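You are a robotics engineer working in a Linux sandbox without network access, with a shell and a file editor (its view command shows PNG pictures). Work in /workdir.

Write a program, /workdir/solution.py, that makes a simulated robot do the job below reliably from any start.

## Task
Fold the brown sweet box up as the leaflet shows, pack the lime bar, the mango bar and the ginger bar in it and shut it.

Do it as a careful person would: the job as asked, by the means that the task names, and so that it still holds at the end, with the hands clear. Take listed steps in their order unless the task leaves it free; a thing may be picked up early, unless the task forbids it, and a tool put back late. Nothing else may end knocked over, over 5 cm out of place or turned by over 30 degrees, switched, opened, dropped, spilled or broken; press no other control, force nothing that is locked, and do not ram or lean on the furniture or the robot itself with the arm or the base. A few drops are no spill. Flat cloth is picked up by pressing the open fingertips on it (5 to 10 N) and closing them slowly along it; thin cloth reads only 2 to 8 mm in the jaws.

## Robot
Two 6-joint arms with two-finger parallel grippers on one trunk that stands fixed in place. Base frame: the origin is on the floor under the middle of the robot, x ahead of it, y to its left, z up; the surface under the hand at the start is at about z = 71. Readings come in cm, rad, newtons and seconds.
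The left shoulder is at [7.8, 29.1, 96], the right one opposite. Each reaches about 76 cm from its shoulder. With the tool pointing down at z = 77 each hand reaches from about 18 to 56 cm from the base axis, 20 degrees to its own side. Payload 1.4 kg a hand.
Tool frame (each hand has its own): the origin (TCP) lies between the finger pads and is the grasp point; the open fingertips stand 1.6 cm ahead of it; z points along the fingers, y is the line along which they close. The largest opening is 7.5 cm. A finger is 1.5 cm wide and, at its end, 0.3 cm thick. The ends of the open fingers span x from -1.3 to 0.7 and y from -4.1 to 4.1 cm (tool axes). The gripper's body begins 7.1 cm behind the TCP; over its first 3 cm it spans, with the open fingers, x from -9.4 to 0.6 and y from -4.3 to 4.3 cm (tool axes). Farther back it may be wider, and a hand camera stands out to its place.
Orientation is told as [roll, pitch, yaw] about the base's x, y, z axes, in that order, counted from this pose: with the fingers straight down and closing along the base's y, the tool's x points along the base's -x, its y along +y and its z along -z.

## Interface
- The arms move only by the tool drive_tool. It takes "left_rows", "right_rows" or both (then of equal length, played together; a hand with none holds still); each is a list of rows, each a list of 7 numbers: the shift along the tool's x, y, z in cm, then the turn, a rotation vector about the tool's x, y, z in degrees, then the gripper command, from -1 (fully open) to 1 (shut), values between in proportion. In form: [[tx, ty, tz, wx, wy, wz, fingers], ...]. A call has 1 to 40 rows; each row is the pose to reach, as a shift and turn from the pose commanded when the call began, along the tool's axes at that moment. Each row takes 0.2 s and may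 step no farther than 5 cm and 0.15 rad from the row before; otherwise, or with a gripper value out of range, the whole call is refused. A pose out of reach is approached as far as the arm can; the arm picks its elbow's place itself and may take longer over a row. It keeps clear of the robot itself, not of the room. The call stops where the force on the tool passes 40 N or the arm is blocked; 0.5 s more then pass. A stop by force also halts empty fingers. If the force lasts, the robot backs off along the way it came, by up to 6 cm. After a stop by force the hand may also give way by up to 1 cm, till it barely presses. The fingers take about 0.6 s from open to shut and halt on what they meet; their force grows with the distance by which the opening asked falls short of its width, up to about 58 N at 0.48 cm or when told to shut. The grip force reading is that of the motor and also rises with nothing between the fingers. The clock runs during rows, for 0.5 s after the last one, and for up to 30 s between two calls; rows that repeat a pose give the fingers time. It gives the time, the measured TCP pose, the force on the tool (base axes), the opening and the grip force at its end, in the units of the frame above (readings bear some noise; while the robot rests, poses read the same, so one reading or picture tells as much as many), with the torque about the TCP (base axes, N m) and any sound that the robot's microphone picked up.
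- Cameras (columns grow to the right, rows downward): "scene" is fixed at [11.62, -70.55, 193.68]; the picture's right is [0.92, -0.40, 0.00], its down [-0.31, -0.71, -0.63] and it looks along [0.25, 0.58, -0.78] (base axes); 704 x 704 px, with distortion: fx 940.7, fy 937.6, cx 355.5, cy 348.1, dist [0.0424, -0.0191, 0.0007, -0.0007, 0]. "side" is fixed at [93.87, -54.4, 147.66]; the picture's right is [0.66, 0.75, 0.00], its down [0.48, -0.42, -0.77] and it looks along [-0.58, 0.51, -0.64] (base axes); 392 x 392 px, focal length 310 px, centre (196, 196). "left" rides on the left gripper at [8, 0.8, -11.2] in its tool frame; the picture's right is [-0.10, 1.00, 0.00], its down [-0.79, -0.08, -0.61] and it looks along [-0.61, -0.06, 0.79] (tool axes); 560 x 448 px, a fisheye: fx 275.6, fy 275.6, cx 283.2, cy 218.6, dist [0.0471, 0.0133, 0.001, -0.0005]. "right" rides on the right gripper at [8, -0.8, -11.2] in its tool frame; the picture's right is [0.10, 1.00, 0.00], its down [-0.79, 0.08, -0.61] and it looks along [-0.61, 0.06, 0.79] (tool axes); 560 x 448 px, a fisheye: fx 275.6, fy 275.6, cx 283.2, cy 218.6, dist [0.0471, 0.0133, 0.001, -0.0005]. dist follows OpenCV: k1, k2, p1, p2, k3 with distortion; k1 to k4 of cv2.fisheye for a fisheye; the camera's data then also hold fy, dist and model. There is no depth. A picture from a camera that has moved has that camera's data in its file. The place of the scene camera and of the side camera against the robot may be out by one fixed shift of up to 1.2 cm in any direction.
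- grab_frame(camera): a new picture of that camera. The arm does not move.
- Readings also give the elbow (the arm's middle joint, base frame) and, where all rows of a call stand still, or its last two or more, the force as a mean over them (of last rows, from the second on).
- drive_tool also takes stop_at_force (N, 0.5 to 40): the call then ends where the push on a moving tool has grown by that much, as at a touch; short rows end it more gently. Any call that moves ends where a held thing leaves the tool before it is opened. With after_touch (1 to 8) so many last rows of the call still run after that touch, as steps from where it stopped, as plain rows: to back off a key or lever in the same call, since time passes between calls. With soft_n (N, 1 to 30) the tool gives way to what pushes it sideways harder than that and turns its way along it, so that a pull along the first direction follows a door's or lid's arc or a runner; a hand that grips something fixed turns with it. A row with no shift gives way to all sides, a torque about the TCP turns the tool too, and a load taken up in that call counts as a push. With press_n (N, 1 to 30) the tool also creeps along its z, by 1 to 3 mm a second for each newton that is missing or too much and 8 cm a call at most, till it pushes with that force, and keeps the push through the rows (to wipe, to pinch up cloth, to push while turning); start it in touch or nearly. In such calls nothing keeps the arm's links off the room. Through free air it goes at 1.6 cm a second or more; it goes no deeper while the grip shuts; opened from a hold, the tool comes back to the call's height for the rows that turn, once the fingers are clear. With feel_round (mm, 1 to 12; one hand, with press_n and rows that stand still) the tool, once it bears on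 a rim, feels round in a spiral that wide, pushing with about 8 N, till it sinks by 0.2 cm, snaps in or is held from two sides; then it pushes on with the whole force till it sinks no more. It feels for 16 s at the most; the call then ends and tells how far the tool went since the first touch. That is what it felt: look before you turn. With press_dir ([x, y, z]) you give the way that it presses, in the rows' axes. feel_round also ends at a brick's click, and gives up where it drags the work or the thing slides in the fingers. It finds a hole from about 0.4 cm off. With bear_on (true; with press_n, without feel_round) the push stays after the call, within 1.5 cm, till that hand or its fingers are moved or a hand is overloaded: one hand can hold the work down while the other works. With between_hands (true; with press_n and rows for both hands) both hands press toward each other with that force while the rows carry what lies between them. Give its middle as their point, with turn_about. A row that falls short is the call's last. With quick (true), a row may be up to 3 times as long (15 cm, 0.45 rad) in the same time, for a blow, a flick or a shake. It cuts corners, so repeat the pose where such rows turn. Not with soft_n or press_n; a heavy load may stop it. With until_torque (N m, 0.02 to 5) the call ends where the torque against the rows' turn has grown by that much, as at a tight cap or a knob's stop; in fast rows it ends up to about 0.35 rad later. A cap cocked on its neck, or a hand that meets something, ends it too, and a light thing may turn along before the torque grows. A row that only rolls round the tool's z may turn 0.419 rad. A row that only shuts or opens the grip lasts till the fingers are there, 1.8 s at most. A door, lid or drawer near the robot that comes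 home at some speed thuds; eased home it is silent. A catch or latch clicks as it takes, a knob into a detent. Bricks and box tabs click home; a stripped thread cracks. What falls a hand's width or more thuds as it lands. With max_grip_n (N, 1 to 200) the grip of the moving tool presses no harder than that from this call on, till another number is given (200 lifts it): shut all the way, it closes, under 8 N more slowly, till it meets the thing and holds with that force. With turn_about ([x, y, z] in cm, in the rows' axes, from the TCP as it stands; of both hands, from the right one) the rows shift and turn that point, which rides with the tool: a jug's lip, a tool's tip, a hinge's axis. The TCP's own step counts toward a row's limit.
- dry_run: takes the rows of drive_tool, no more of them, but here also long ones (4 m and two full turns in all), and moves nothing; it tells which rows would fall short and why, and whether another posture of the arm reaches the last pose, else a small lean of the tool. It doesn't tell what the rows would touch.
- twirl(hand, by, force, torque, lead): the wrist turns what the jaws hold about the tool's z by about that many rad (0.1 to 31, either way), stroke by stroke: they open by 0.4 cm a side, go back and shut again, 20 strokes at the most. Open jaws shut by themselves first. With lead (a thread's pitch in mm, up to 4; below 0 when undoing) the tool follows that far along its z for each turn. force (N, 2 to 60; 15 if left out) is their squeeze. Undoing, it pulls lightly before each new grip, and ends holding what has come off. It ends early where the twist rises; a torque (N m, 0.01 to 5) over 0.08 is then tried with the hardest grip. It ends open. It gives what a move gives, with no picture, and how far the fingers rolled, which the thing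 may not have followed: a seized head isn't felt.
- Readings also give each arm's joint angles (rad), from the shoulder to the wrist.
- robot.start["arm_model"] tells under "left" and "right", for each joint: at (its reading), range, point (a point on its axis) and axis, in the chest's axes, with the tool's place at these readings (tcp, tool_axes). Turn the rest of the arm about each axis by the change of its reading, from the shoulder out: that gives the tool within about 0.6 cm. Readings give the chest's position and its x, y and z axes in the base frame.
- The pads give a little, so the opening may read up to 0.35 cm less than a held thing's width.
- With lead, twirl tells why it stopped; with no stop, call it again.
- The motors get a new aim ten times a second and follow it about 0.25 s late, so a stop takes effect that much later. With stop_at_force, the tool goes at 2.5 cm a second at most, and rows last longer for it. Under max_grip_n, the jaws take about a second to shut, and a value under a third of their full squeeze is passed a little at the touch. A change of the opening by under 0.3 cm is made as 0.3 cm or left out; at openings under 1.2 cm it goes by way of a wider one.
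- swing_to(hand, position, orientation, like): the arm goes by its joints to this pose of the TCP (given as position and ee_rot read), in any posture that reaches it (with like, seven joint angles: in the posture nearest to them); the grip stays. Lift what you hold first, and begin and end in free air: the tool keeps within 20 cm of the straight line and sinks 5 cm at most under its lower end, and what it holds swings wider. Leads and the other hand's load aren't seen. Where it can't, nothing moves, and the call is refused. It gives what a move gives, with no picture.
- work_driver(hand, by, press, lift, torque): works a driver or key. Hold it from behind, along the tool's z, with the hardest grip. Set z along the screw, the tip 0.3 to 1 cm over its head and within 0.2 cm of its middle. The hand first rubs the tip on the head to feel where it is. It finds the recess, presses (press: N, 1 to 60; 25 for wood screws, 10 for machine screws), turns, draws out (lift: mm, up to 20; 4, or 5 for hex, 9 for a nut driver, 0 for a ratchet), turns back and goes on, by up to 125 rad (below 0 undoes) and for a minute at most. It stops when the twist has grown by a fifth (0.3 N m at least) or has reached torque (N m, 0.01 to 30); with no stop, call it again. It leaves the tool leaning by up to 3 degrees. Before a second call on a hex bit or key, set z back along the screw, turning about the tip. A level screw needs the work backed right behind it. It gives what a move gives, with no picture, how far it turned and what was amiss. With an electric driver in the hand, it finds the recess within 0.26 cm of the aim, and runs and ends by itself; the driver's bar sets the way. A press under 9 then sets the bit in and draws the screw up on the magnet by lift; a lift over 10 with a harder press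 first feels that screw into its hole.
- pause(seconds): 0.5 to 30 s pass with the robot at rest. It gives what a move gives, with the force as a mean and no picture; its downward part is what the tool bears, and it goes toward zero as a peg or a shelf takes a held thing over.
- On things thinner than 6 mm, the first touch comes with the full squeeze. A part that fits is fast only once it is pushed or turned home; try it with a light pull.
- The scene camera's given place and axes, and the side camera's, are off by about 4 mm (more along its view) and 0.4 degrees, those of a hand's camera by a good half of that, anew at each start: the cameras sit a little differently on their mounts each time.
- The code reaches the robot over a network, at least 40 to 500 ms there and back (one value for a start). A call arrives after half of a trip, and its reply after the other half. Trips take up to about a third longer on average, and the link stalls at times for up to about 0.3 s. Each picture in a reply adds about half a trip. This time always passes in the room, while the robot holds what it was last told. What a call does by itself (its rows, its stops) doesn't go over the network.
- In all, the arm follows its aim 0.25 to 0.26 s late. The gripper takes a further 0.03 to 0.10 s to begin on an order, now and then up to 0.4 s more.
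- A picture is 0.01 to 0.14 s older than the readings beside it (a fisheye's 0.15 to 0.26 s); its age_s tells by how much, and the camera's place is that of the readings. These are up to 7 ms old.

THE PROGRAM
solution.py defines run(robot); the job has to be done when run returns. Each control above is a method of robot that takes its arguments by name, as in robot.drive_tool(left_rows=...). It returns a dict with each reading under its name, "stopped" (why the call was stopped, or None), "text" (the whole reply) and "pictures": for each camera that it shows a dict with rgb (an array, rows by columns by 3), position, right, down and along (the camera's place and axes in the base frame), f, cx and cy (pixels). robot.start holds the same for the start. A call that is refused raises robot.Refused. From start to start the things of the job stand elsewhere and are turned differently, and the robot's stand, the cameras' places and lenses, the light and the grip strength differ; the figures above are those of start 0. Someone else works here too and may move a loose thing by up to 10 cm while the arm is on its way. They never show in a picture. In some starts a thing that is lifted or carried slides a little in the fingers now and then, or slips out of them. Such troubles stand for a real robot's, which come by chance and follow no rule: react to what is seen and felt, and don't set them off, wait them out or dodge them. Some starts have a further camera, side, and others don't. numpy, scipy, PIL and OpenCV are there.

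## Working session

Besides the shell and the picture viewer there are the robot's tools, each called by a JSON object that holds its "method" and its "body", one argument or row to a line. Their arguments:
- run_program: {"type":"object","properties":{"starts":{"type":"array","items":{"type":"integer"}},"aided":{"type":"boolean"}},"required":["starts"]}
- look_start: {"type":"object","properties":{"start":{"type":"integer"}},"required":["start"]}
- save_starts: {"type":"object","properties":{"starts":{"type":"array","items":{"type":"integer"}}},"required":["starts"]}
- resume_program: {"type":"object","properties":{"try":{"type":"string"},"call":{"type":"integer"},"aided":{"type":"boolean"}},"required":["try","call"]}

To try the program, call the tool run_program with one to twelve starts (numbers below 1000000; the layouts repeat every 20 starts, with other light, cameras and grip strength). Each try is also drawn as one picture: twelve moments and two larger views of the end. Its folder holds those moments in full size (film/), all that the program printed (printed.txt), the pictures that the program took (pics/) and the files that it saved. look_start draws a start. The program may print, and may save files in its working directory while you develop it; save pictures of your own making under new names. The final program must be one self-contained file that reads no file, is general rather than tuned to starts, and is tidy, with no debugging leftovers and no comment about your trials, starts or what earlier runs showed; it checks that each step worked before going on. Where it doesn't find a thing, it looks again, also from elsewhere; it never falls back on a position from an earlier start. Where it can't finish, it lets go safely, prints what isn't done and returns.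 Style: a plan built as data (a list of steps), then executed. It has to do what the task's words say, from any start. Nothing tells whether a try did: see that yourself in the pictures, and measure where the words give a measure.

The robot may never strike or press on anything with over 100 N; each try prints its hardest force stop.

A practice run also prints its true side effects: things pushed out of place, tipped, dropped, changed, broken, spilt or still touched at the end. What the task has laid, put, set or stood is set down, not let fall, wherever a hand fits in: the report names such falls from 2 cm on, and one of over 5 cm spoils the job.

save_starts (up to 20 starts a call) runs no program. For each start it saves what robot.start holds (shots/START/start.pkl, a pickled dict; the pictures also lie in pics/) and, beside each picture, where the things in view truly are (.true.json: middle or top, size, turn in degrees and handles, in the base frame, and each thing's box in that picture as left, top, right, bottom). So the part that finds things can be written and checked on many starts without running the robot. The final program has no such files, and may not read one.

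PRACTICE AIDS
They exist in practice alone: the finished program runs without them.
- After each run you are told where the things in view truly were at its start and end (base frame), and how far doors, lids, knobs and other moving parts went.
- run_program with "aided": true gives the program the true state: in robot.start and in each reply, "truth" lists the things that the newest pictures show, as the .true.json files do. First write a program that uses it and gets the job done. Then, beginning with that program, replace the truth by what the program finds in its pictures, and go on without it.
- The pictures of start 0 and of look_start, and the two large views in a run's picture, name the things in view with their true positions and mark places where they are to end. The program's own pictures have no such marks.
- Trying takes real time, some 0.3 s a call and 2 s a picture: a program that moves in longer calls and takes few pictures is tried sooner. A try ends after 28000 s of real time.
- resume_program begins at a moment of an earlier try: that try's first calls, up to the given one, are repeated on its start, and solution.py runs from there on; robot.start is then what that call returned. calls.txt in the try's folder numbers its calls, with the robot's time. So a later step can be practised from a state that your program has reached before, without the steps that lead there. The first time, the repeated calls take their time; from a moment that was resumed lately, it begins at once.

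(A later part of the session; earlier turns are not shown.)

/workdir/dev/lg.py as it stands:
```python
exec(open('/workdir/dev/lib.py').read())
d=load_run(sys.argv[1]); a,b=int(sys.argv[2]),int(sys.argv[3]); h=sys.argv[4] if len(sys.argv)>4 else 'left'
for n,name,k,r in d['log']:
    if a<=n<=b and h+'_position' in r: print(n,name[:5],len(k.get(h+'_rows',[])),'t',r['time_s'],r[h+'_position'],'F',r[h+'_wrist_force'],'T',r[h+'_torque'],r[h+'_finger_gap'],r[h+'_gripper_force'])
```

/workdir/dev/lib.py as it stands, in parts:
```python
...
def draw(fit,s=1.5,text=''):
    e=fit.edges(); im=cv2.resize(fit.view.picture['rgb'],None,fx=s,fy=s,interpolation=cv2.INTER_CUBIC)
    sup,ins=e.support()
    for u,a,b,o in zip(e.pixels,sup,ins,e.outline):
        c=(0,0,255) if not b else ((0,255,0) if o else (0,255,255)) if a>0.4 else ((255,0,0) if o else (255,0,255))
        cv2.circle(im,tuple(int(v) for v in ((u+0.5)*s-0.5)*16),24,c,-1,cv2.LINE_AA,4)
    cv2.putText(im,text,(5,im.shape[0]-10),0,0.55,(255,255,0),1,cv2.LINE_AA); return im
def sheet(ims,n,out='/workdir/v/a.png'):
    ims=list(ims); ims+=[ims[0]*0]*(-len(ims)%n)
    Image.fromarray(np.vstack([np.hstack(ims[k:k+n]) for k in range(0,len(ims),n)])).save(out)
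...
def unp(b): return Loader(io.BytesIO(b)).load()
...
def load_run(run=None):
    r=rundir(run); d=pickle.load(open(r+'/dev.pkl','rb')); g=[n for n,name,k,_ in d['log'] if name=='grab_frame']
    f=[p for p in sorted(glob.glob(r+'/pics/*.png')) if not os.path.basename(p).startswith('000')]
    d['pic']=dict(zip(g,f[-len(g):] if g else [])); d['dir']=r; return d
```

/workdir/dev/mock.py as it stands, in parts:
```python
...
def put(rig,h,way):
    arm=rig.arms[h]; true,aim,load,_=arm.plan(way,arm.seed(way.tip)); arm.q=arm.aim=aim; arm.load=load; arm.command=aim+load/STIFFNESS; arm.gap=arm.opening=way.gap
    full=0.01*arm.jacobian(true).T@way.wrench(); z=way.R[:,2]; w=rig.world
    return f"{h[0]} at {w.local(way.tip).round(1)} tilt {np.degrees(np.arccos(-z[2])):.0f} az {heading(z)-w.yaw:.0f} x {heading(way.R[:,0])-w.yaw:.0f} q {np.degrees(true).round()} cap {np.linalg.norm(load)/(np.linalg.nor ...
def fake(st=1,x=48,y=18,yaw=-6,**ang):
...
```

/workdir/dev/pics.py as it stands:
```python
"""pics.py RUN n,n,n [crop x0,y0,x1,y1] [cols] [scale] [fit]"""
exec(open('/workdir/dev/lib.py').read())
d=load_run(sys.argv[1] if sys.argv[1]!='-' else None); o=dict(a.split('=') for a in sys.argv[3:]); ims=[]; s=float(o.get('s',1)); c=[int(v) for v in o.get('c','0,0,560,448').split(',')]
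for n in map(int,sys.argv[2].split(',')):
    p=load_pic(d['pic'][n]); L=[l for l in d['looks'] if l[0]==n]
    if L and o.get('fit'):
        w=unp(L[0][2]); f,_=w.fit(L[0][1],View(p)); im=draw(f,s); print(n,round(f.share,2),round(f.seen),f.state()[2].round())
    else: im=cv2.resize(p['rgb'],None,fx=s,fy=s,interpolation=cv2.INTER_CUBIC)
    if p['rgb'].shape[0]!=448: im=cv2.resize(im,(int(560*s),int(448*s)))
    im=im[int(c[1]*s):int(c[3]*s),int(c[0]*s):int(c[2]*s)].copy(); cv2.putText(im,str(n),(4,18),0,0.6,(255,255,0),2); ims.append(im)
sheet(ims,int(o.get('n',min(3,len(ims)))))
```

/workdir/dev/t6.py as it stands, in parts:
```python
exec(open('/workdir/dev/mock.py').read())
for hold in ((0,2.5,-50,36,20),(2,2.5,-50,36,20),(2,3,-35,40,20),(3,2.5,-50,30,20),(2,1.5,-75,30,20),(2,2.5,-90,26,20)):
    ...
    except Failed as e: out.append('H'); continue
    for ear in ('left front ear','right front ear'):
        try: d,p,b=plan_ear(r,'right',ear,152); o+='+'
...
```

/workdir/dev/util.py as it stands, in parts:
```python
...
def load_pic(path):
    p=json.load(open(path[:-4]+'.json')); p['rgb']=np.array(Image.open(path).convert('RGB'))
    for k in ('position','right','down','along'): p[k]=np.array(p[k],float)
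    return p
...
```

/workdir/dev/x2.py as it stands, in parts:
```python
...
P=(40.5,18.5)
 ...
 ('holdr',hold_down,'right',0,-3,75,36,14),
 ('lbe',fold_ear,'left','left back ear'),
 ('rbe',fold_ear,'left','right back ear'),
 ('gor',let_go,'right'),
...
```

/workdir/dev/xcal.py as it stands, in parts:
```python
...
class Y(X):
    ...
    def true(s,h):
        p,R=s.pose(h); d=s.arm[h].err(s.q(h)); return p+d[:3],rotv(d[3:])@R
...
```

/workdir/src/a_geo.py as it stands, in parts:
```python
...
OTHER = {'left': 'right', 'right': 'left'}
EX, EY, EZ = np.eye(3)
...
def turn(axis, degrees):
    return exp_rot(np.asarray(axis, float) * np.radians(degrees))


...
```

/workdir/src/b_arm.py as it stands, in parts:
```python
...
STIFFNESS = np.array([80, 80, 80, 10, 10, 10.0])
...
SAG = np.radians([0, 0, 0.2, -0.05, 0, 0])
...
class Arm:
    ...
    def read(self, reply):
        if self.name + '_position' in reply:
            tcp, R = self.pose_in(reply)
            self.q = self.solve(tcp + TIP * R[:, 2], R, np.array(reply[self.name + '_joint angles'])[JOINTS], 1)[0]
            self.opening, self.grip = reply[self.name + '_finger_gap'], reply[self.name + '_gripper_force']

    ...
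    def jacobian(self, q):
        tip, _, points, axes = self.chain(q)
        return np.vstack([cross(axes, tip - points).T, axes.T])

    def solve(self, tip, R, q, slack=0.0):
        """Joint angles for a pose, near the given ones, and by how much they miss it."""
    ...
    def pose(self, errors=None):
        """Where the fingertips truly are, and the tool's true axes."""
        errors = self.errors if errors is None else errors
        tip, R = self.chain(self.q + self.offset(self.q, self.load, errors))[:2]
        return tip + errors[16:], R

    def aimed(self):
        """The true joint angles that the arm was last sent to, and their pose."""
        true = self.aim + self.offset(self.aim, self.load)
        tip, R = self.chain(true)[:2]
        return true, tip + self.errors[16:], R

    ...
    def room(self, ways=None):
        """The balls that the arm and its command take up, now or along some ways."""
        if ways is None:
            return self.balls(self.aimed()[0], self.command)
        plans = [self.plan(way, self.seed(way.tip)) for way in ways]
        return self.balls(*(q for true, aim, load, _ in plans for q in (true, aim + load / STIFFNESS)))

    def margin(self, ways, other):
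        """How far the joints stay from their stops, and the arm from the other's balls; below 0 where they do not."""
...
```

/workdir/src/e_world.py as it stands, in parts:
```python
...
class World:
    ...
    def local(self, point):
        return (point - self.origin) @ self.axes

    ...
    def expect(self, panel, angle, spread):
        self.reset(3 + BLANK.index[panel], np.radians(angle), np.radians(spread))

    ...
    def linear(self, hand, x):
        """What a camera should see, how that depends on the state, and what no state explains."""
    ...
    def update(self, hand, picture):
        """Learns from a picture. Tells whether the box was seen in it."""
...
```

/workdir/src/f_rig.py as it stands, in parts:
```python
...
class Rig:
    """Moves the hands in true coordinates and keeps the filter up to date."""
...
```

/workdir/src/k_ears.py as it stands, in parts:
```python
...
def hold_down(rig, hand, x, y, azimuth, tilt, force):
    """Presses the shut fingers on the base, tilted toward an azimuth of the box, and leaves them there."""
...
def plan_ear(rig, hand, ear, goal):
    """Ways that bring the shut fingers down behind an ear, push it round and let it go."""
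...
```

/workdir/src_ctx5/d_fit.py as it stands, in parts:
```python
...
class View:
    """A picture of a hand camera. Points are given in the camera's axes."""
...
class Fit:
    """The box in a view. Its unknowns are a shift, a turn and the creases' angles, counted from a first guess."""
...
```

```bash
cd /workdir; cut -c1-170 runs/042_start1/out.txt
```

```text
resumed far 160 mismatch 0.02
== far @161 t=257.4
  #163 l 0.90/90 box 40.3 18.5 -9 err(-1.8 -0.8 0.0 0 t0) ls 75/77
   #167 4.53 tilt -3.2 in -0.37 gap 4.45 G 11.3 a 1.2
   #170 4.45 tilt -1.8 in -0.25 gap 4.39 G 14.0 a 2.4
   #175 stopped in row 4 (left hand): the held thing left the tool; the commanded pose is now the measured one
  #181 l 0.89/89 box 39.9 18.6 -9 err(-1.8 -0.8 0.0 0 t0) rs 9/9
   #185 4.49 tilt -2.0 in -0.32 gap 4.39 G 15.1 a 10.0
   #193 50.11 tilt 39.3 in -0.42 gap 4.28 G 9.2 a 51.4
  #199 l 0.88/91 box 39.6 18.7 -8 err(-1.8 -0.7 0.0 -0 t0) rs 26/26
   #203 4.1 tilt -2.6 in -0.32 gap 3.97 G 12.8 a 27.7
   #206 3.94 tilt -1.2 in -0.28 gap 3.91 G 16.9 a 29.6
   #214 67.57 tilt 39.6 in -0.30 gap 3.74 G 8.3 a 71.6
  #220 l 0.89/64 box 39.4 18.7 -8 err(-1.8 -0.7 -0.0 -0 t0) rs 39/40
   #224  tilt -2.8 in -0.62 gap 0.23 G 35.4 a 86.8
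   #226 139.68 tilt 51.8 in -1.09 gap 0.63 G 31.8 a 133.4
  #232 l 0.85/61 box 39.1 19.0 -10 err(-1.7 -0.6 -0.0 0 t0) rs 77/79
== iw @233 t=385.1
  #235 l 0.78/84 box 38.9 18.9 -10 err(-1.9 -0.7 -0.0 -0 t0)
   #239 4.45 tilt -2.6 in 0.08 gap 4.33 G 10.9 a 1.2
   #242 4.36 tilt -2.8 in 0.07 gap 4.30 G 13.4 a 1.3
   #247 24.15 tilt 20.1 in 0.12 gap 4.24 G 9.6 a 21.8
  #253 l 0.84/127 box 38.9 19.1 -10 err(-2.0 -0.7 -0.0 0 t0) iw 6/7
  #261 l 0.86/143 box 40.4 18.6 -9 err(-1.9 -0.7 -0.0 -0 t0)
  #263 l 0.75/80 box 40.4 18.6 -9 err(-1.9 -0.7 -0.0 -0 t0)
   #267 4.43 tilt -2.2 in 0.14 gap 4.37 G 14.1 a 8.8
   #273 37.02 tilt 27.2 in 0.17 gap 4.26 G 8.0 a 35.3
  #279 l 0.71/87 box 40.4 18.5 -9 err(-2.0 -0.9 -0.0 -0 t0) iw 9~9/16
   #283 4.42 tilt -2.2 in -0.08 gap 4.33 G 8.5 a 17.2
   #286 4.22 tilt -1.7 in 0.01 gap 4.14 G 17.7 a 18.1
   #293 42.86 tilt 31.5 in 0.05 gap 4.01 G 10.8 a 50.2
  #299 l 0.71/86 box 40.4 18.6 -9 err(-2.0 -0.8 -0.0 -0 t0) iw 24/26
== parkl @300 t=489.0
== surv @302 t=495.3
   #305  right hand out of reach, approached as far as the arm can=row 1 (row 1: joint 4 at its end (1 is at the shoulder); short by 0.8 cm and 0.0 rad)
  #307 r WIDE 0.87/71 box 41.1 19.6 -9 err(-1.3 0.2 -0.1 -0 t0)
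== holdr @308 t=503.3
  #310 r 0.87/149 box 40.4 20.0 -8 err(-2.0 0.6 -0.1 1 t0)
    hold r tip [-0.81 -4.47  0.28] z [ 0.14  0.55 -0.82] dq [-0.3 -2.3  4.1 -0.  -0.3 -0.2] gap 0.0
== lbe @313 t=514.7
  #315 l 0.82/92 box 40.6 19.4 -9 err(-1.8 -0.0 -0.0 0 t0)
    #318 true {'lbe': 172.0, 'ls': 65.9}
     force [-2.82 -1.02 -0.  ]
    #319 true {'lbe': 172.0, 'ls': 65.9}
  #323 l WIDE 0.89/170 box 40.6 19.4 -9 err(-1.8 -0.0 -0.0 0 t0) ls 66/66 lbe 102/101
== rbe @324 t=541.2
  #326 l WIDE 0.86/104 box 42.8 19.3 -9 err(0.4 -0.1 0.1 0 t0)
  #328 l 0.83/51 box 42.4 19.2 -8 err(0.0 -0.2 0.1 1 t0)
    #331 true {'rbe': 5.5}
     force [ 2.42 -1.77 -0.  ]
    #332 true {'rbe': 5.5}
  #336 l 0.92/96 box 40.9 19.3 -8 err(-1.5 -0.1 0.1 1 t0) rbe 5/4
  #338 l 0.89/51 box 40.8 19.3 -8 err(-1.6 -0.1 0.1 1 t0)
    #341 true {'rbe': 172.0, 'rs': 58.4}
     force [ 2.59 -1.51 -0.  ]
    #342 true {'rbe': 172.0, 'rs': 58.4}
  #346 l 0.82/107 box 40.8 19.2 -8 err(-1.6 -0.2 0.1 1 t0) rs 74/63 rbe 104/101
== gor @347 t=592.4
== holdl @352 t=604.9
  #354 l 0.84/123 box 40.4 19.1 -9 err(-1.4 0.4 0.2 0 t0) rs 69/63
    hold l tip [ 1.97  2.74 -0.43] z [-0.05 -0.22 -0.97] dq [-0.   1.  -0.1 -0.8  0.7 -0.1] gap 0.0
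== lfe @357 t=615.8
  #359 r 0.86/93 box 40.3 18.9 -9 err(-1.5 0.2 0.4 0 t0) rs 69/63
    #362 true {'lfe': 172.0, 'ls': 70.9, 'rs': 63.4}
     force [-2.35  1.87 -0.  ]
    #363 true {'lfe': 172.0, 'ls': 70.9, 'rs': 63.4}
  #367 r 0.90/116 box 40.1 18.9 -9 err(-1.7 0.2 0.4 0 t0) ls 70/71 lfe 99/101 rs 69/63
== rfe @368 t=651.0
Traceback (most recent call last):
  File "solution.py", line 1221, in <lambda>
    rig.approach(hand, lambda: plan_ear(rig, hand, ear, goal)[0])
                               ~~~~~~~~^^^^^^^^^^^^^^^^^^^^^^
  File "solution.py", line 1211, in plan_ear
    R = rig.choose(hand, options, 'the ' + ear)
  File "solution.py", line 848, in choose
    raise Failed(f'the {hand} hand cannot reach {what}')
<run_path>.Failed: the right hand cannot reach the right front ear
```

View /workdir/runs/042_start1/film.png

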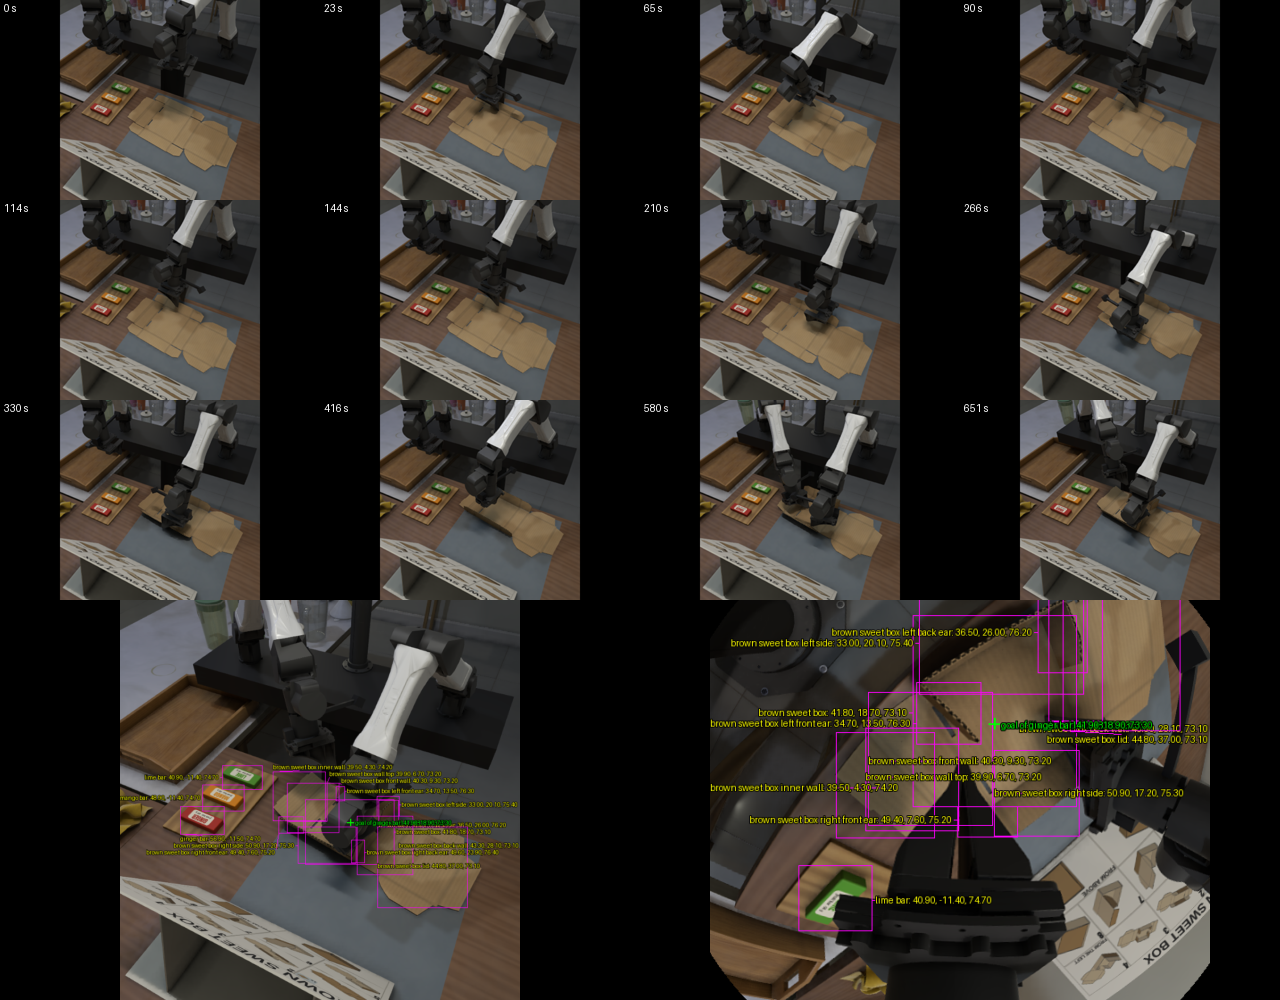

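```bash
cd /workdir; cat > dev/t8.py <<'E'
exec(open('/workdir/dev/lib.py').read())
d=load_run(sys.argv[1]); M={m['n']:m for m in d['moves']}
for spec in sys.argv[2:]:
    look,a,b=map(int,spec.split(','))
    L=[l for l in d['looks'] if l[0]==look][0]; w=unp(L[2]); w.update(L[1],load_pic(d['pic'][look]))
    for n in range(a,b+1):
        if n in M:
            m=M[n]; arm=w.arms[m['hand']]; arm.q,arm.load,arm.aim=m['q'],m['load'],m['aim']; tip,R=arm.pose(); _,t2,_=arm.aimed()
            J=arm.jacobian(arm.q); F=np.linalg.solve(0.01*J.T,STIFFNESS*(m['c']-m['q']-arm.drag*0+SAG))
            print(n,m['hand'][0],'tip',w.local(tip),'aim',w.local(t2),'z',R[:,2]@w.axes,'x',R[:,0]@w.axes,'F',F[:3]@w.axes)
E
python3 dev/t8.py 042 315,316,318 338,339,341 359,360,362; python3 dev/pics.py 042 318,326,341,346,362,367 n=3 s=0.9 fit=1
```

```text
316 l tip [-14.26   9.47   1.09] aim [-14.13   9.49   1.2 ] z [-0.01 -0.   -1.  ] x [-0.83 -0.56  0.01] F [-0.39 -0.81 -1.2 ]
317 l tip [-7.7   3.41  1.92] aim [-6.16  3.86  1.87] z [-0.06 -0.02 -1.  ] x [-0.84 -0.55  0.06] F [-4.76 -1.28  0.91]
339 l tip [12.33 10.2   1.21] aim [12.35 10.19  1.3 ] z [-0. -0. -1.] x [ 0.29 -0.96  0.  ] F [ 4.46  0.42 -1.01]
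340 l tip [8.28 3.43 2.38] aim [6.34 3.58 1.75] z [ 0.06 -0.01 -1.  ] x [ 0.29 -0.96  0.03] F [-3.13 -1.35 -1.07]
360 r tip [-12.57 -10.75   0.52] aim [-12.47 -10.68   0.82] z [ 0.19  0.49 -0.85] x [-0.29 -0.8  -0.53] F [ 0.22 -0.53 -0.07]
361 r tip [-7.72 -2.24  2.65] aim [-6.46 -3.21  2.15] z [ 0.15  0.53 -0.84] x [-0.29 -0.79 -0.55] F [ 1.61  6.64 -1.46]
326 0.86 104 [  0.  66.  -0. 102.  78.  -0.   0.  -0.  -0.  25.   0.   0.  -3.   0.   1.]
346 0.82 107 [  0.  67.  -0. 102.  74.   0. 103.  -0.   0.  25.  -0.   1.  -1.  -0.   0.]
367 0.9 116 [  0.  70.  99. 101.  68.  -0. 103.  -1.   0.  26.  -0.   1.  -0.   0.  -0.]
```

View /workdir/v/a.png

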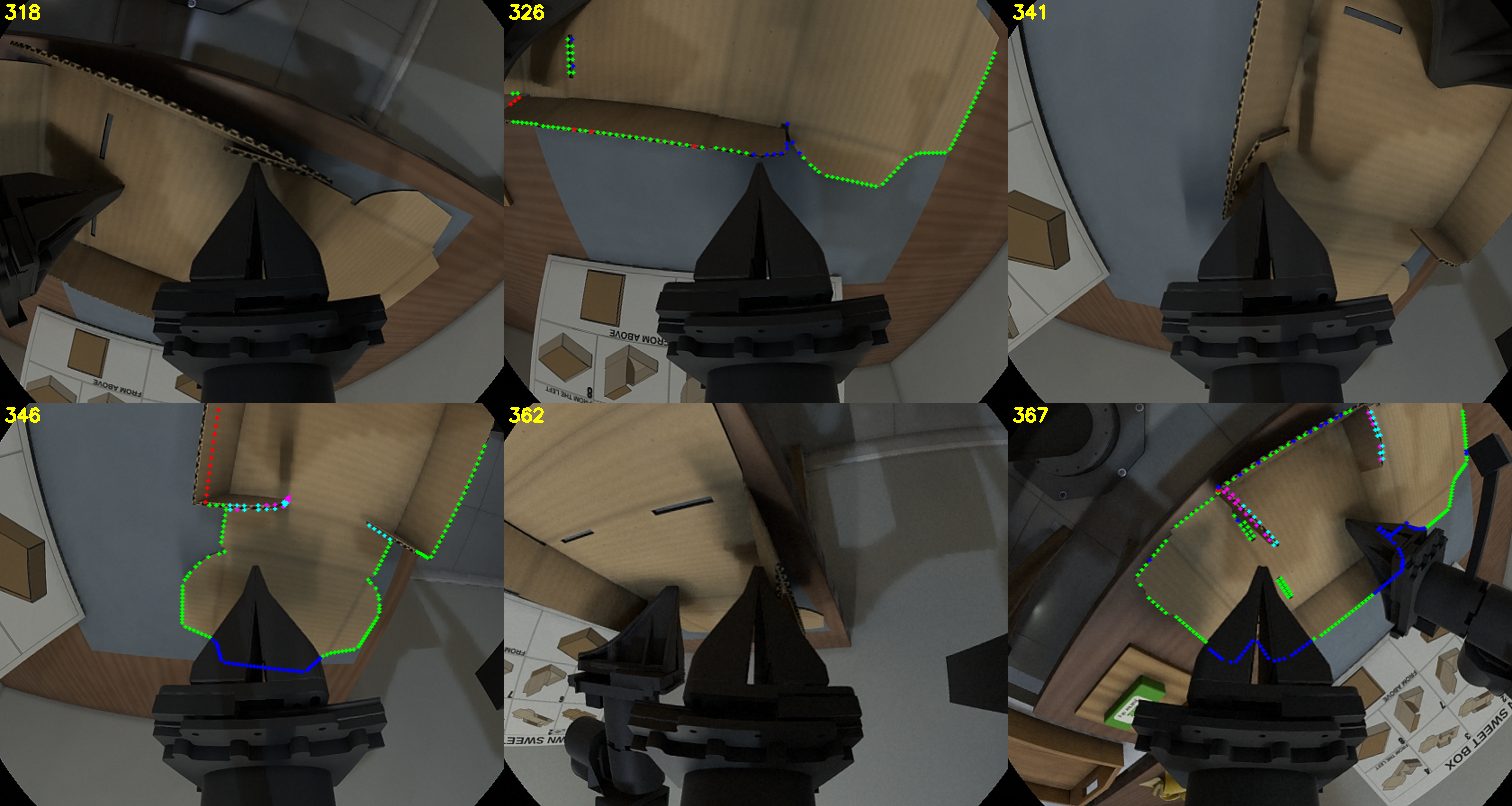

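```bash
cd /workdir; cat > dev/t9.py <<'E'
exec(open('/workdir/dev/lib.py').read())
d=load_run(sys.argv[1]); ref=int(sys.argv[2]); L={l[0]:l for l in d['looks']}
wr=unp(L[ref][2])
ims=[]
for n in map(int,sys.argv[3].split(',')):
    w=unp(L[n][2]); h=L[n][1]; x0=w.x.copy(); w.x[:4]=wr.x[:4]; w.x[18:]=wr.x[18:]
    seen,H,noise=w.linear(h,w.x); p=load_pic(d['pic'][n])
    f=Fit(View(p),*seen,H@w.P@H.T+4*noise).solve(); print(n,'ref-state fit',round(f.share,2),round(f.seen),f.x[:3],np.degrees(f.x[3:6]),'q',np.degrees(w.arms[h].q).round(1),'dq',np.degrees(w.arms[h].q-w.arms[h].aim).round(1), 'age',p.get('age_s')); ims.append(draw(f,0.9,str(n)))
sheet(ims,3)
E
python3 dev/t9.py 042 346 323,326,328,336,338,346;  python3 dev/lg.py 042 322 338
```

```text
323 ref-state fit 0.7 179 [-0.35  0.08 -0.12] [ 0.56  0.26 -0.19] q [  0.6  25.4 107.7  42.9  91.3   8.4] dq [-0.1  0.5 -0.6  0.4  0.3  0.2] age 0.16
326 ref-state fit 0.44 107 [-0.22 -0.01  0.13] [ 0.06 -0.19 -0.58] q [ 2.1 66.7 36.3 72.5 91.2  8.7] dq [-0.3 -0.3 -0.2  0.3  0.1  0.1] age 0.183
328 ref-state fit 0.9 48 [ 0.21  0.17 -0.12] [ 0.03 -0.01 -0.02] q [-0.9 61.3 46.6 67.3 91.2 95.6] dq [ 0.   0.1 -0.4  0.2  0.2  0.1] age 0.178
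336 ref-state fit 0.86 100 [-0.18  0.03 -0.26] [ 0.27 -0.16 -0.38] q [-2.  39.5 84.6 51.3 90.7 94.3] dq [-0.4  0.2 -0.2 -0.2 -0.3 -0.2] age 0.187
338 ref-state fit 0.89 51 [-0.03 -0.02 -0.14] [-0.12 -0.23 -0.04] q [-1.8 52.9 62.4 59.8 90.8 94.5] dq [-0.2 -0.2  0.4 -0.5 -0.2  0.1] age 0.177
346 ref-state fit 0.82 107 [-0.05  0.   -0.11] [0.01 0.29 0.03] q [-1.6 35.4 91.1 49.  91.2 94.8] dq [-0.1 -0.2  0.1  0.   0.2  0.3] age 0.193
322 drive 6 t 538.7 [38.62, 29.39, 83.17] F [-0.1, 0.0, -0.7] T [-0.02, -0.01, -0.01] 0.0 22.1
324 pause 0 t 541.2 [38.62, 29.39, 83.17] F [-1.3, -0.1, -0.3] T [-0.01, 0.01, 0.01] 0.0 22.6
325 drive 11 t 544.5 [54.98, 27.87, 82.47] F [-10.4, 0.6, -0.5] T [-0.03, -0.03, 0.01] 0.0 22.1
327 drive 18 t 549.7 [58.84, 26.78, 82.9] F [1.8, 0.2, 1.2] T [-0.04, 0.03, 0.02] 0.0 22.4
329 drive 8 t 552.6 [58.17, 26.71, 76.75] F [1.0, -0.5, 0.4] T [-0.02, 0.07, 0.05] 0.0 21.8
330 drive 24 t 558.1 [53.04, 20.67, 78.28] F [3.8, 0.6, -1.4] T [-0.02, 0.02, -0.04] 0.0 22.2
333 pause 0 t 563.1 [53.06, 20.67, 78.23] F [0.7, 0.4, 0.7] T [-0.03, 0.08, -0.02] 0.0 22.4
334 drive 17 t 567.1 [51.36, 27.75, 83.68] F [0.6, 0.4, -0.9] T [0.01, 0.0, -0.02] 0.0 22.4
335 drive 2 t 568.4 [50.85, 27.34, 83.66] F [1.9, 0.2, -0.8] T [-0.02, 0.0, -0.03] 0.0 22.4
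337 drive 6 t 571.4 [56.26, 27.36, 82.86] F [-1.2, 0.1, 0.6] T [-0.02, 0.02, -0.01] 0.0 22.8
```

View /workdir/v/a.png

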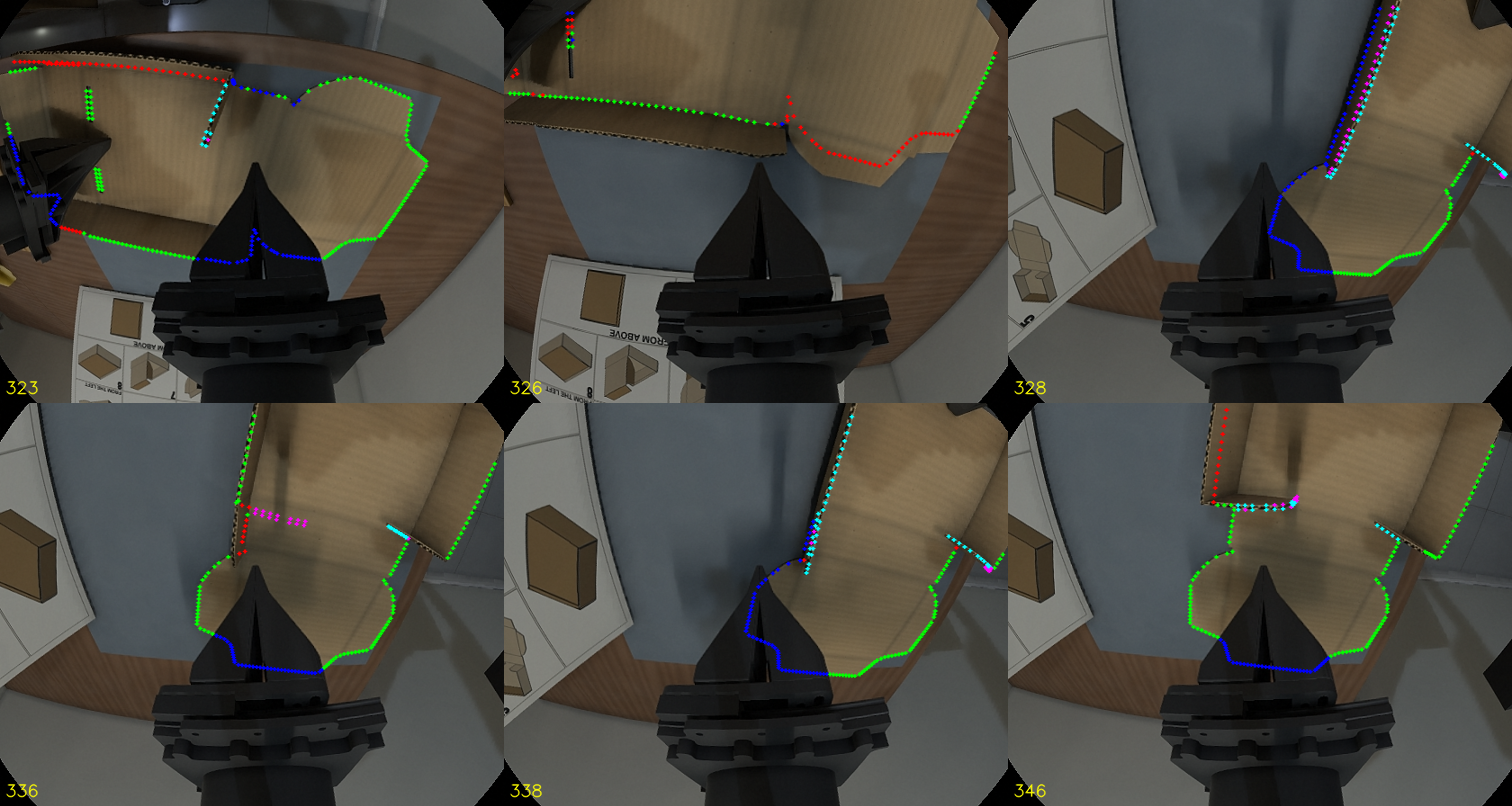

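```bash
cd /workdir
cat dev/t6.py; cat > dev/t10.py <<'E'
exec(open('/workdir/dev/mock.py').read())
ch=Rig.choose
def choose(self,hand,options,what,coming=None):
    arm=self.arms[hand]; balls=self.arms[OTHER[hand]].room(coming); self.m=max([arm.margin(o[0],balls) for o in options]+[-1]); self.n=sum(arm.margin(o[0],balls)>0.02 for o in options)
    return ch(self,hand,options,what,coming)
Rig.choose=choose
for hold in [(0,-11.3,80,36,14),(0,-11.3,70,25,14)]:
  for pose in [(40.5,18.5,-8),(42,20,-2),(39,17,-14)]:
    rig=fake(1,*pose,left_side=76,right_side=76,inner_wall=25)
    hold_down(rig,'right',*hold); print(hold,pose,rig.said)
    for ear in ('left back ear','right back ear','left front ear','right front ear'):
        try: d,p,b=plan_ear(rig,'left',ear,155); r=put(rig,'left',p[-1])
        except Failed as e: r=str(e)
        print('    ',ear,round(rig.m,2),rig.n,r); rig.world.expect(ear,92,1)
E
time python3 dev/t10.py
```

```text
exec(open('/workdir/dev/mock.py').read())
for hold in ((0,2.5,-50,36,20),(2,2.5,-50,36,20),(2,3,-35,40,20),(3,2.5,-50,30,20),(2,1.5,-75,30,20),(2,2.5,-90,26,20)):
  out=[]
  for x,y,yaw in ((40.5,18.5,-8),(42,20,-2),(39,17,-14),(39,20,-8),(42,17,-8)):
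    r=fake(1,x,y,yaw,left_side=81,right_side=81,inner_wall=20,left_back_ear=88,right_back_ear=88)
    try: hold_down(r,'left',*hold); o=r.said.split(' q ')[0][-22:]
    except Failed as e: out.append('H'); continue
    for ear in ('left front ear','right front ear'):
        try: d,p,b=plan_ear(r,'right',ear,152); o+='+'
        except Failed as e: o+='-'
        r.world.expect(ear,88,1)
    out.append(o)
  print(hold,out)
(0, -11.3, 80, 36, 14) (40.5, 18.5, -8) r at [  0.  -11.3   0.3] tilt 36 az 80 x 170 q [ 37.  49. 103.  -3.  70.  61.] cap 0.98
     left back ear 0.29 54 l at [-6.4  3.6  1.8] tilt 0 az 8 x -74 q [  5.  23. 132.  25.  90. 103.] cap 1.00
     right back ear 0.47 56 l at [6.4 3.6 1.8] tilt 0 az 8 x -105 q [ 6. 48. 87. 45. 90. 74.] cap 1.00
     left front ear -0.0 0 the left hand cannot reach the left front ear
     right front ear -0.04 0 the left hand cannot reach the right front ear
(0, -11.3, 80, 36, 14) (42, 20, -2) r at [  0.  -11.3   0.3] tilt 36 az 80 x 170 q [36. 55. 89.  8. 67. 54.] cap 0.98
     left back ear 0.29 56 l at [-6.4  3.7  1.8] tilt 0 az 2 x -79 q [  3.  24. 130.  26.  90. 102.] cap 1.00
     right back ear 0.47 56 l at [6.5 3.6 1.8] tilt 0 az 2 x -107 q [ 3. 50. 84. 47. 90. 74.] cap 1.00
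     left front ear 0.03 2 l at [-3.9 -4.1  1.9] tilt 32 az -29 x -146 q [ 14.  23. 142. -16.  81.  45.] cap 1.00
     right front ear -0.05 0 the left hand cannot reach the right front ear
(0, -11.3, 80, 36, 14) (39, 17, -14) r at [ -0.  -11.3   0.3] tilt 36 az 80 x 170 q [ 39.  44. 115. -12.  75.  68.] cap 0.97
     left back ear 0.29 54 l at [-6.5  3.6  1.8] tilt 0 az 14 x -70 q [  7.  22. 134.  24.  90. 103.] cap 1.00
     right back ear 0.47 56 l at [6.4 3.7 1.8] tilt 0 az 14 x -102 q [ 9. 47. 89. 44. 90. 73.] cap 1.00
     left front ear -0.02 0 the left hand cannot reach the left front ear
     right front ear -0.04 0 the left hand cannot reach the right front ear
(0, -11.3, 70, 25, 14) (40.5, 18.5, -8) r at [  0.  -11.3   0.3] tilt 25 az 70 x 160 q [41. 49. 97. 11. 81. 70.] cap 1.00
     left back ear 0.2 54 l at [-6.4  3.6  1.8] tilt 0 az 8 x -74 q [  5.  23. 132.  25.  90. 103.] cap 1.00
     right back ear 0.44 56 l at [6.4 3.6 1.8] tilt 0 az 8 x -105 q [ 6. 48. 87. 45. 90. 74.] cap 1.00
     left front ear -0.1 0 the left hand cannot reach the left front ear
     right front ear -0.09 0 the left hand cannot reach the right front ear
(0, -11.3, 70, 25, 14) (42, 20, -2) r at [  0.  -11.3   0.3] tilt 25 az 70 x 160 q [39. 55. 83. 20. 78. 63.] cap 1.00
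     left back ear 0.2 56 l at [-6.4  3.7  1.8] tilt 0 az 2 x -79 q [  3.  24. 130.  26.  90. 102.] cap 1.00
     right back ear 0.44 56 l at [6.5 3.6 1.8] tilt 0 az 2 x -107 q [ 3. 50. 84. 47. 90. 74.] cap 1.00
     left front ear -0.1 0 the left hand cannot reach the left front ear
     right front ear -0.1 0 the left hand cannot reach the right front ear
(0, -11.3, 70, 25, 14) (39, 17, -14) r at [ -0.  -11.3   0.3] tilt 25 az 70 x 160 q [ 43.  43. 108.   4.  84.  78.] cap 1.00
     left back ear 0.19 54 l at [-6.5  3.6  1.8] tilt 0 az 14 x -70 q [  7.  22. 134.  24.  90. 103.] cap 1.00
     right back ear 0.43 56 l at [6.4 3.7 1.8] tilt 0 az 14 x -102 q [ 9. 47. 89. 44. 90. 73.] cap 1.00
     left front ear -0.1 0 the left hand cannot reach the left front ear
     right front ear -0.08 0 the left hand cannot reach the right front ear
real	0m40.877s
user	0m40.999s
sys	0m0.047s
```

```bash
cd /workdir; python3 - <<'E'
exec(open('/workdir/dev/lib.py').read())
for st in range(20):
    T={}
    for f in glob.glob(f'shots/{st}/pics/*.true.json'):
        j=json.load(open(f)); 
        for t in (j if isinstance(j,list) else j.get('things',j.get('truth'))): T[t['name']]=t
    b=T.get('sweets board'); 
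    if b:
        c=np.array(b['centre'][:2]); R=turn(EZ,b['yaw'])[:2,:2]; s=b['size']
        P=np.array([c+R@(a*s[0]/2,d*s[1]/2) for a in (-1,1) for d in (-1,1)]); P=P[np.argsort(-P[:,1])[:2]]; P=P[np.argsort(P[:,0])]
        print(st,P.round(1).tolist(),[ (n,np.round(t['centre'][:2]).tolist()) for n,t in T.items() if not any(k in n for k in ('sweet','bar','tray'))][:5])
E
cat > dev/t6.py <<'E'
exec(open('/workdir/dev/mock.py').read())
ch=Rig.choose
def choose(self,hand,options,what,coming=None):
    arm=self.arms[hand]; balls=self.arms[OTHER[hand]].room(coming); m=[arm.margin(o[0],balls) for o in options]; self.m=max(m+[-1]); self.n=sum(v>0.02 for v in m)
    return ch(self,hand,options,what,coming)
Rig.choose=choose
for hold in ((1,2.5,-90,26,20),):
  for x,y,yaw in ((40.5,17,-18),(42,18.5,-12),(39,15.5,-24),(40.5,17,-8)):
    r=fake(1,x,y,yaw,left_side=73,right_side=73,inner_wall=28,left_back_ear=88,right_back_ear=88)
    hold_down(r,'left',*hold); print(x,y,yaw,r.said)
    for ear in ('left front ear','right front ear'):
        try: d,p,b=plan_ear(r,'right',ear,148); o=put(r,'right',p[-1])
        except Failed as e: o='-'
        print('    ',ear,round(r.m,2),r.n,o); r.world.expect(ear,88,1)
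E
python3 dev/t6.py
```

```text
1 [[36.0, -3.7], [62.0, -4.1]] []
4 [[38.0, -4.2], [64.0, -2.8]] []
7 [[37.3, -2.9], [63.3, -3.8]] []
8 [[38.1, -3.7], [64.1, -2.8]] []
9 [[41.1, -3.2], [67.1, -4.6]] []
11 [[34.8, -5.3], [60.8, -3.9]] []
12 [[41.2, -3.4], [67.2, -4.8]] []
14 [[37.5, -3.5], [63.5, -3.9]] []
15 [[35.9, -2.9], [61.9, -4.3]] []
19 [[39.1, -3.1], [65.0, -4.9]] []
40.5 17 -18 l at [1.  2.5 0.3] tilt 20 az -90 x 180 q [  9.  51.  87.  45.  70. -10.] cap 1.00
     left front ear 0.07 9 r at [-5.8 -3.4  2.1] tilt 32 az 79 x -101 q [58. 50. 86. 12. 89. -2.] cap 1.00
     right front ear 0.1 19 r at [ 5.8 -3.4  2.1] tilt 22 az 61 x 137 q [ 43.  57.  75.  26.  90. 105.] cap 1.00
42 18.5 -12 l at [1.  2.5 0.3] tilt 20 az -90 x 180 q [ 5. 52. 86. 44. 70. -7.] cap 1.00
     left front ear 0.09 20 r at [-5.7 -3.5  2.1] tilt 12 az 71 x 147 q [52. 61. 62. 44. 89. 98.] cap 1.00
     right front ear 0.11 14 r at [ 5.8 -3.4  2.1] tilt 22 az 55 x 145 q [43. 66. 55. 37. 90. 90.] cap 1.00
39 15.5 -24 l at [1.  2.5 0.3] tilt 20 az -90 x 180 q [ 12.  51.  89.  45.  70. -13.] cap 1.00
     left front ear 0.03 2 r at [-5.1 -3.9  2.1] tilt 22 az 87 x -77 q [ 60.  53.  77.  28.  89. -18.] cap 1.00
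     right front ear 0.1 20 r at [ 5.8 -3.4  2.1] tilt 22 az 67 x 143 q [ 43.  51.  86.  21.  90. 105.] cap 1.00
40.5 17 -8 l at [1.  2.5 0.3] tilt 20 az -90 x 180 q [ 7. 48. 94. 38. 70. -1.] cap 1.00
     left front ear 0.07 17 r at [-5.7 -3.5  2.1] tilt 0 az 8 x 142 q [53. 70. 42. 67. 90. 99.] cap 1.00
     right front ear 0.11 15 r at [ 5.8 -3.4  2.1] tilt 22 az 51 x 141 q [43. 62. 64. 32. 90. 90.] cap 1.00
```

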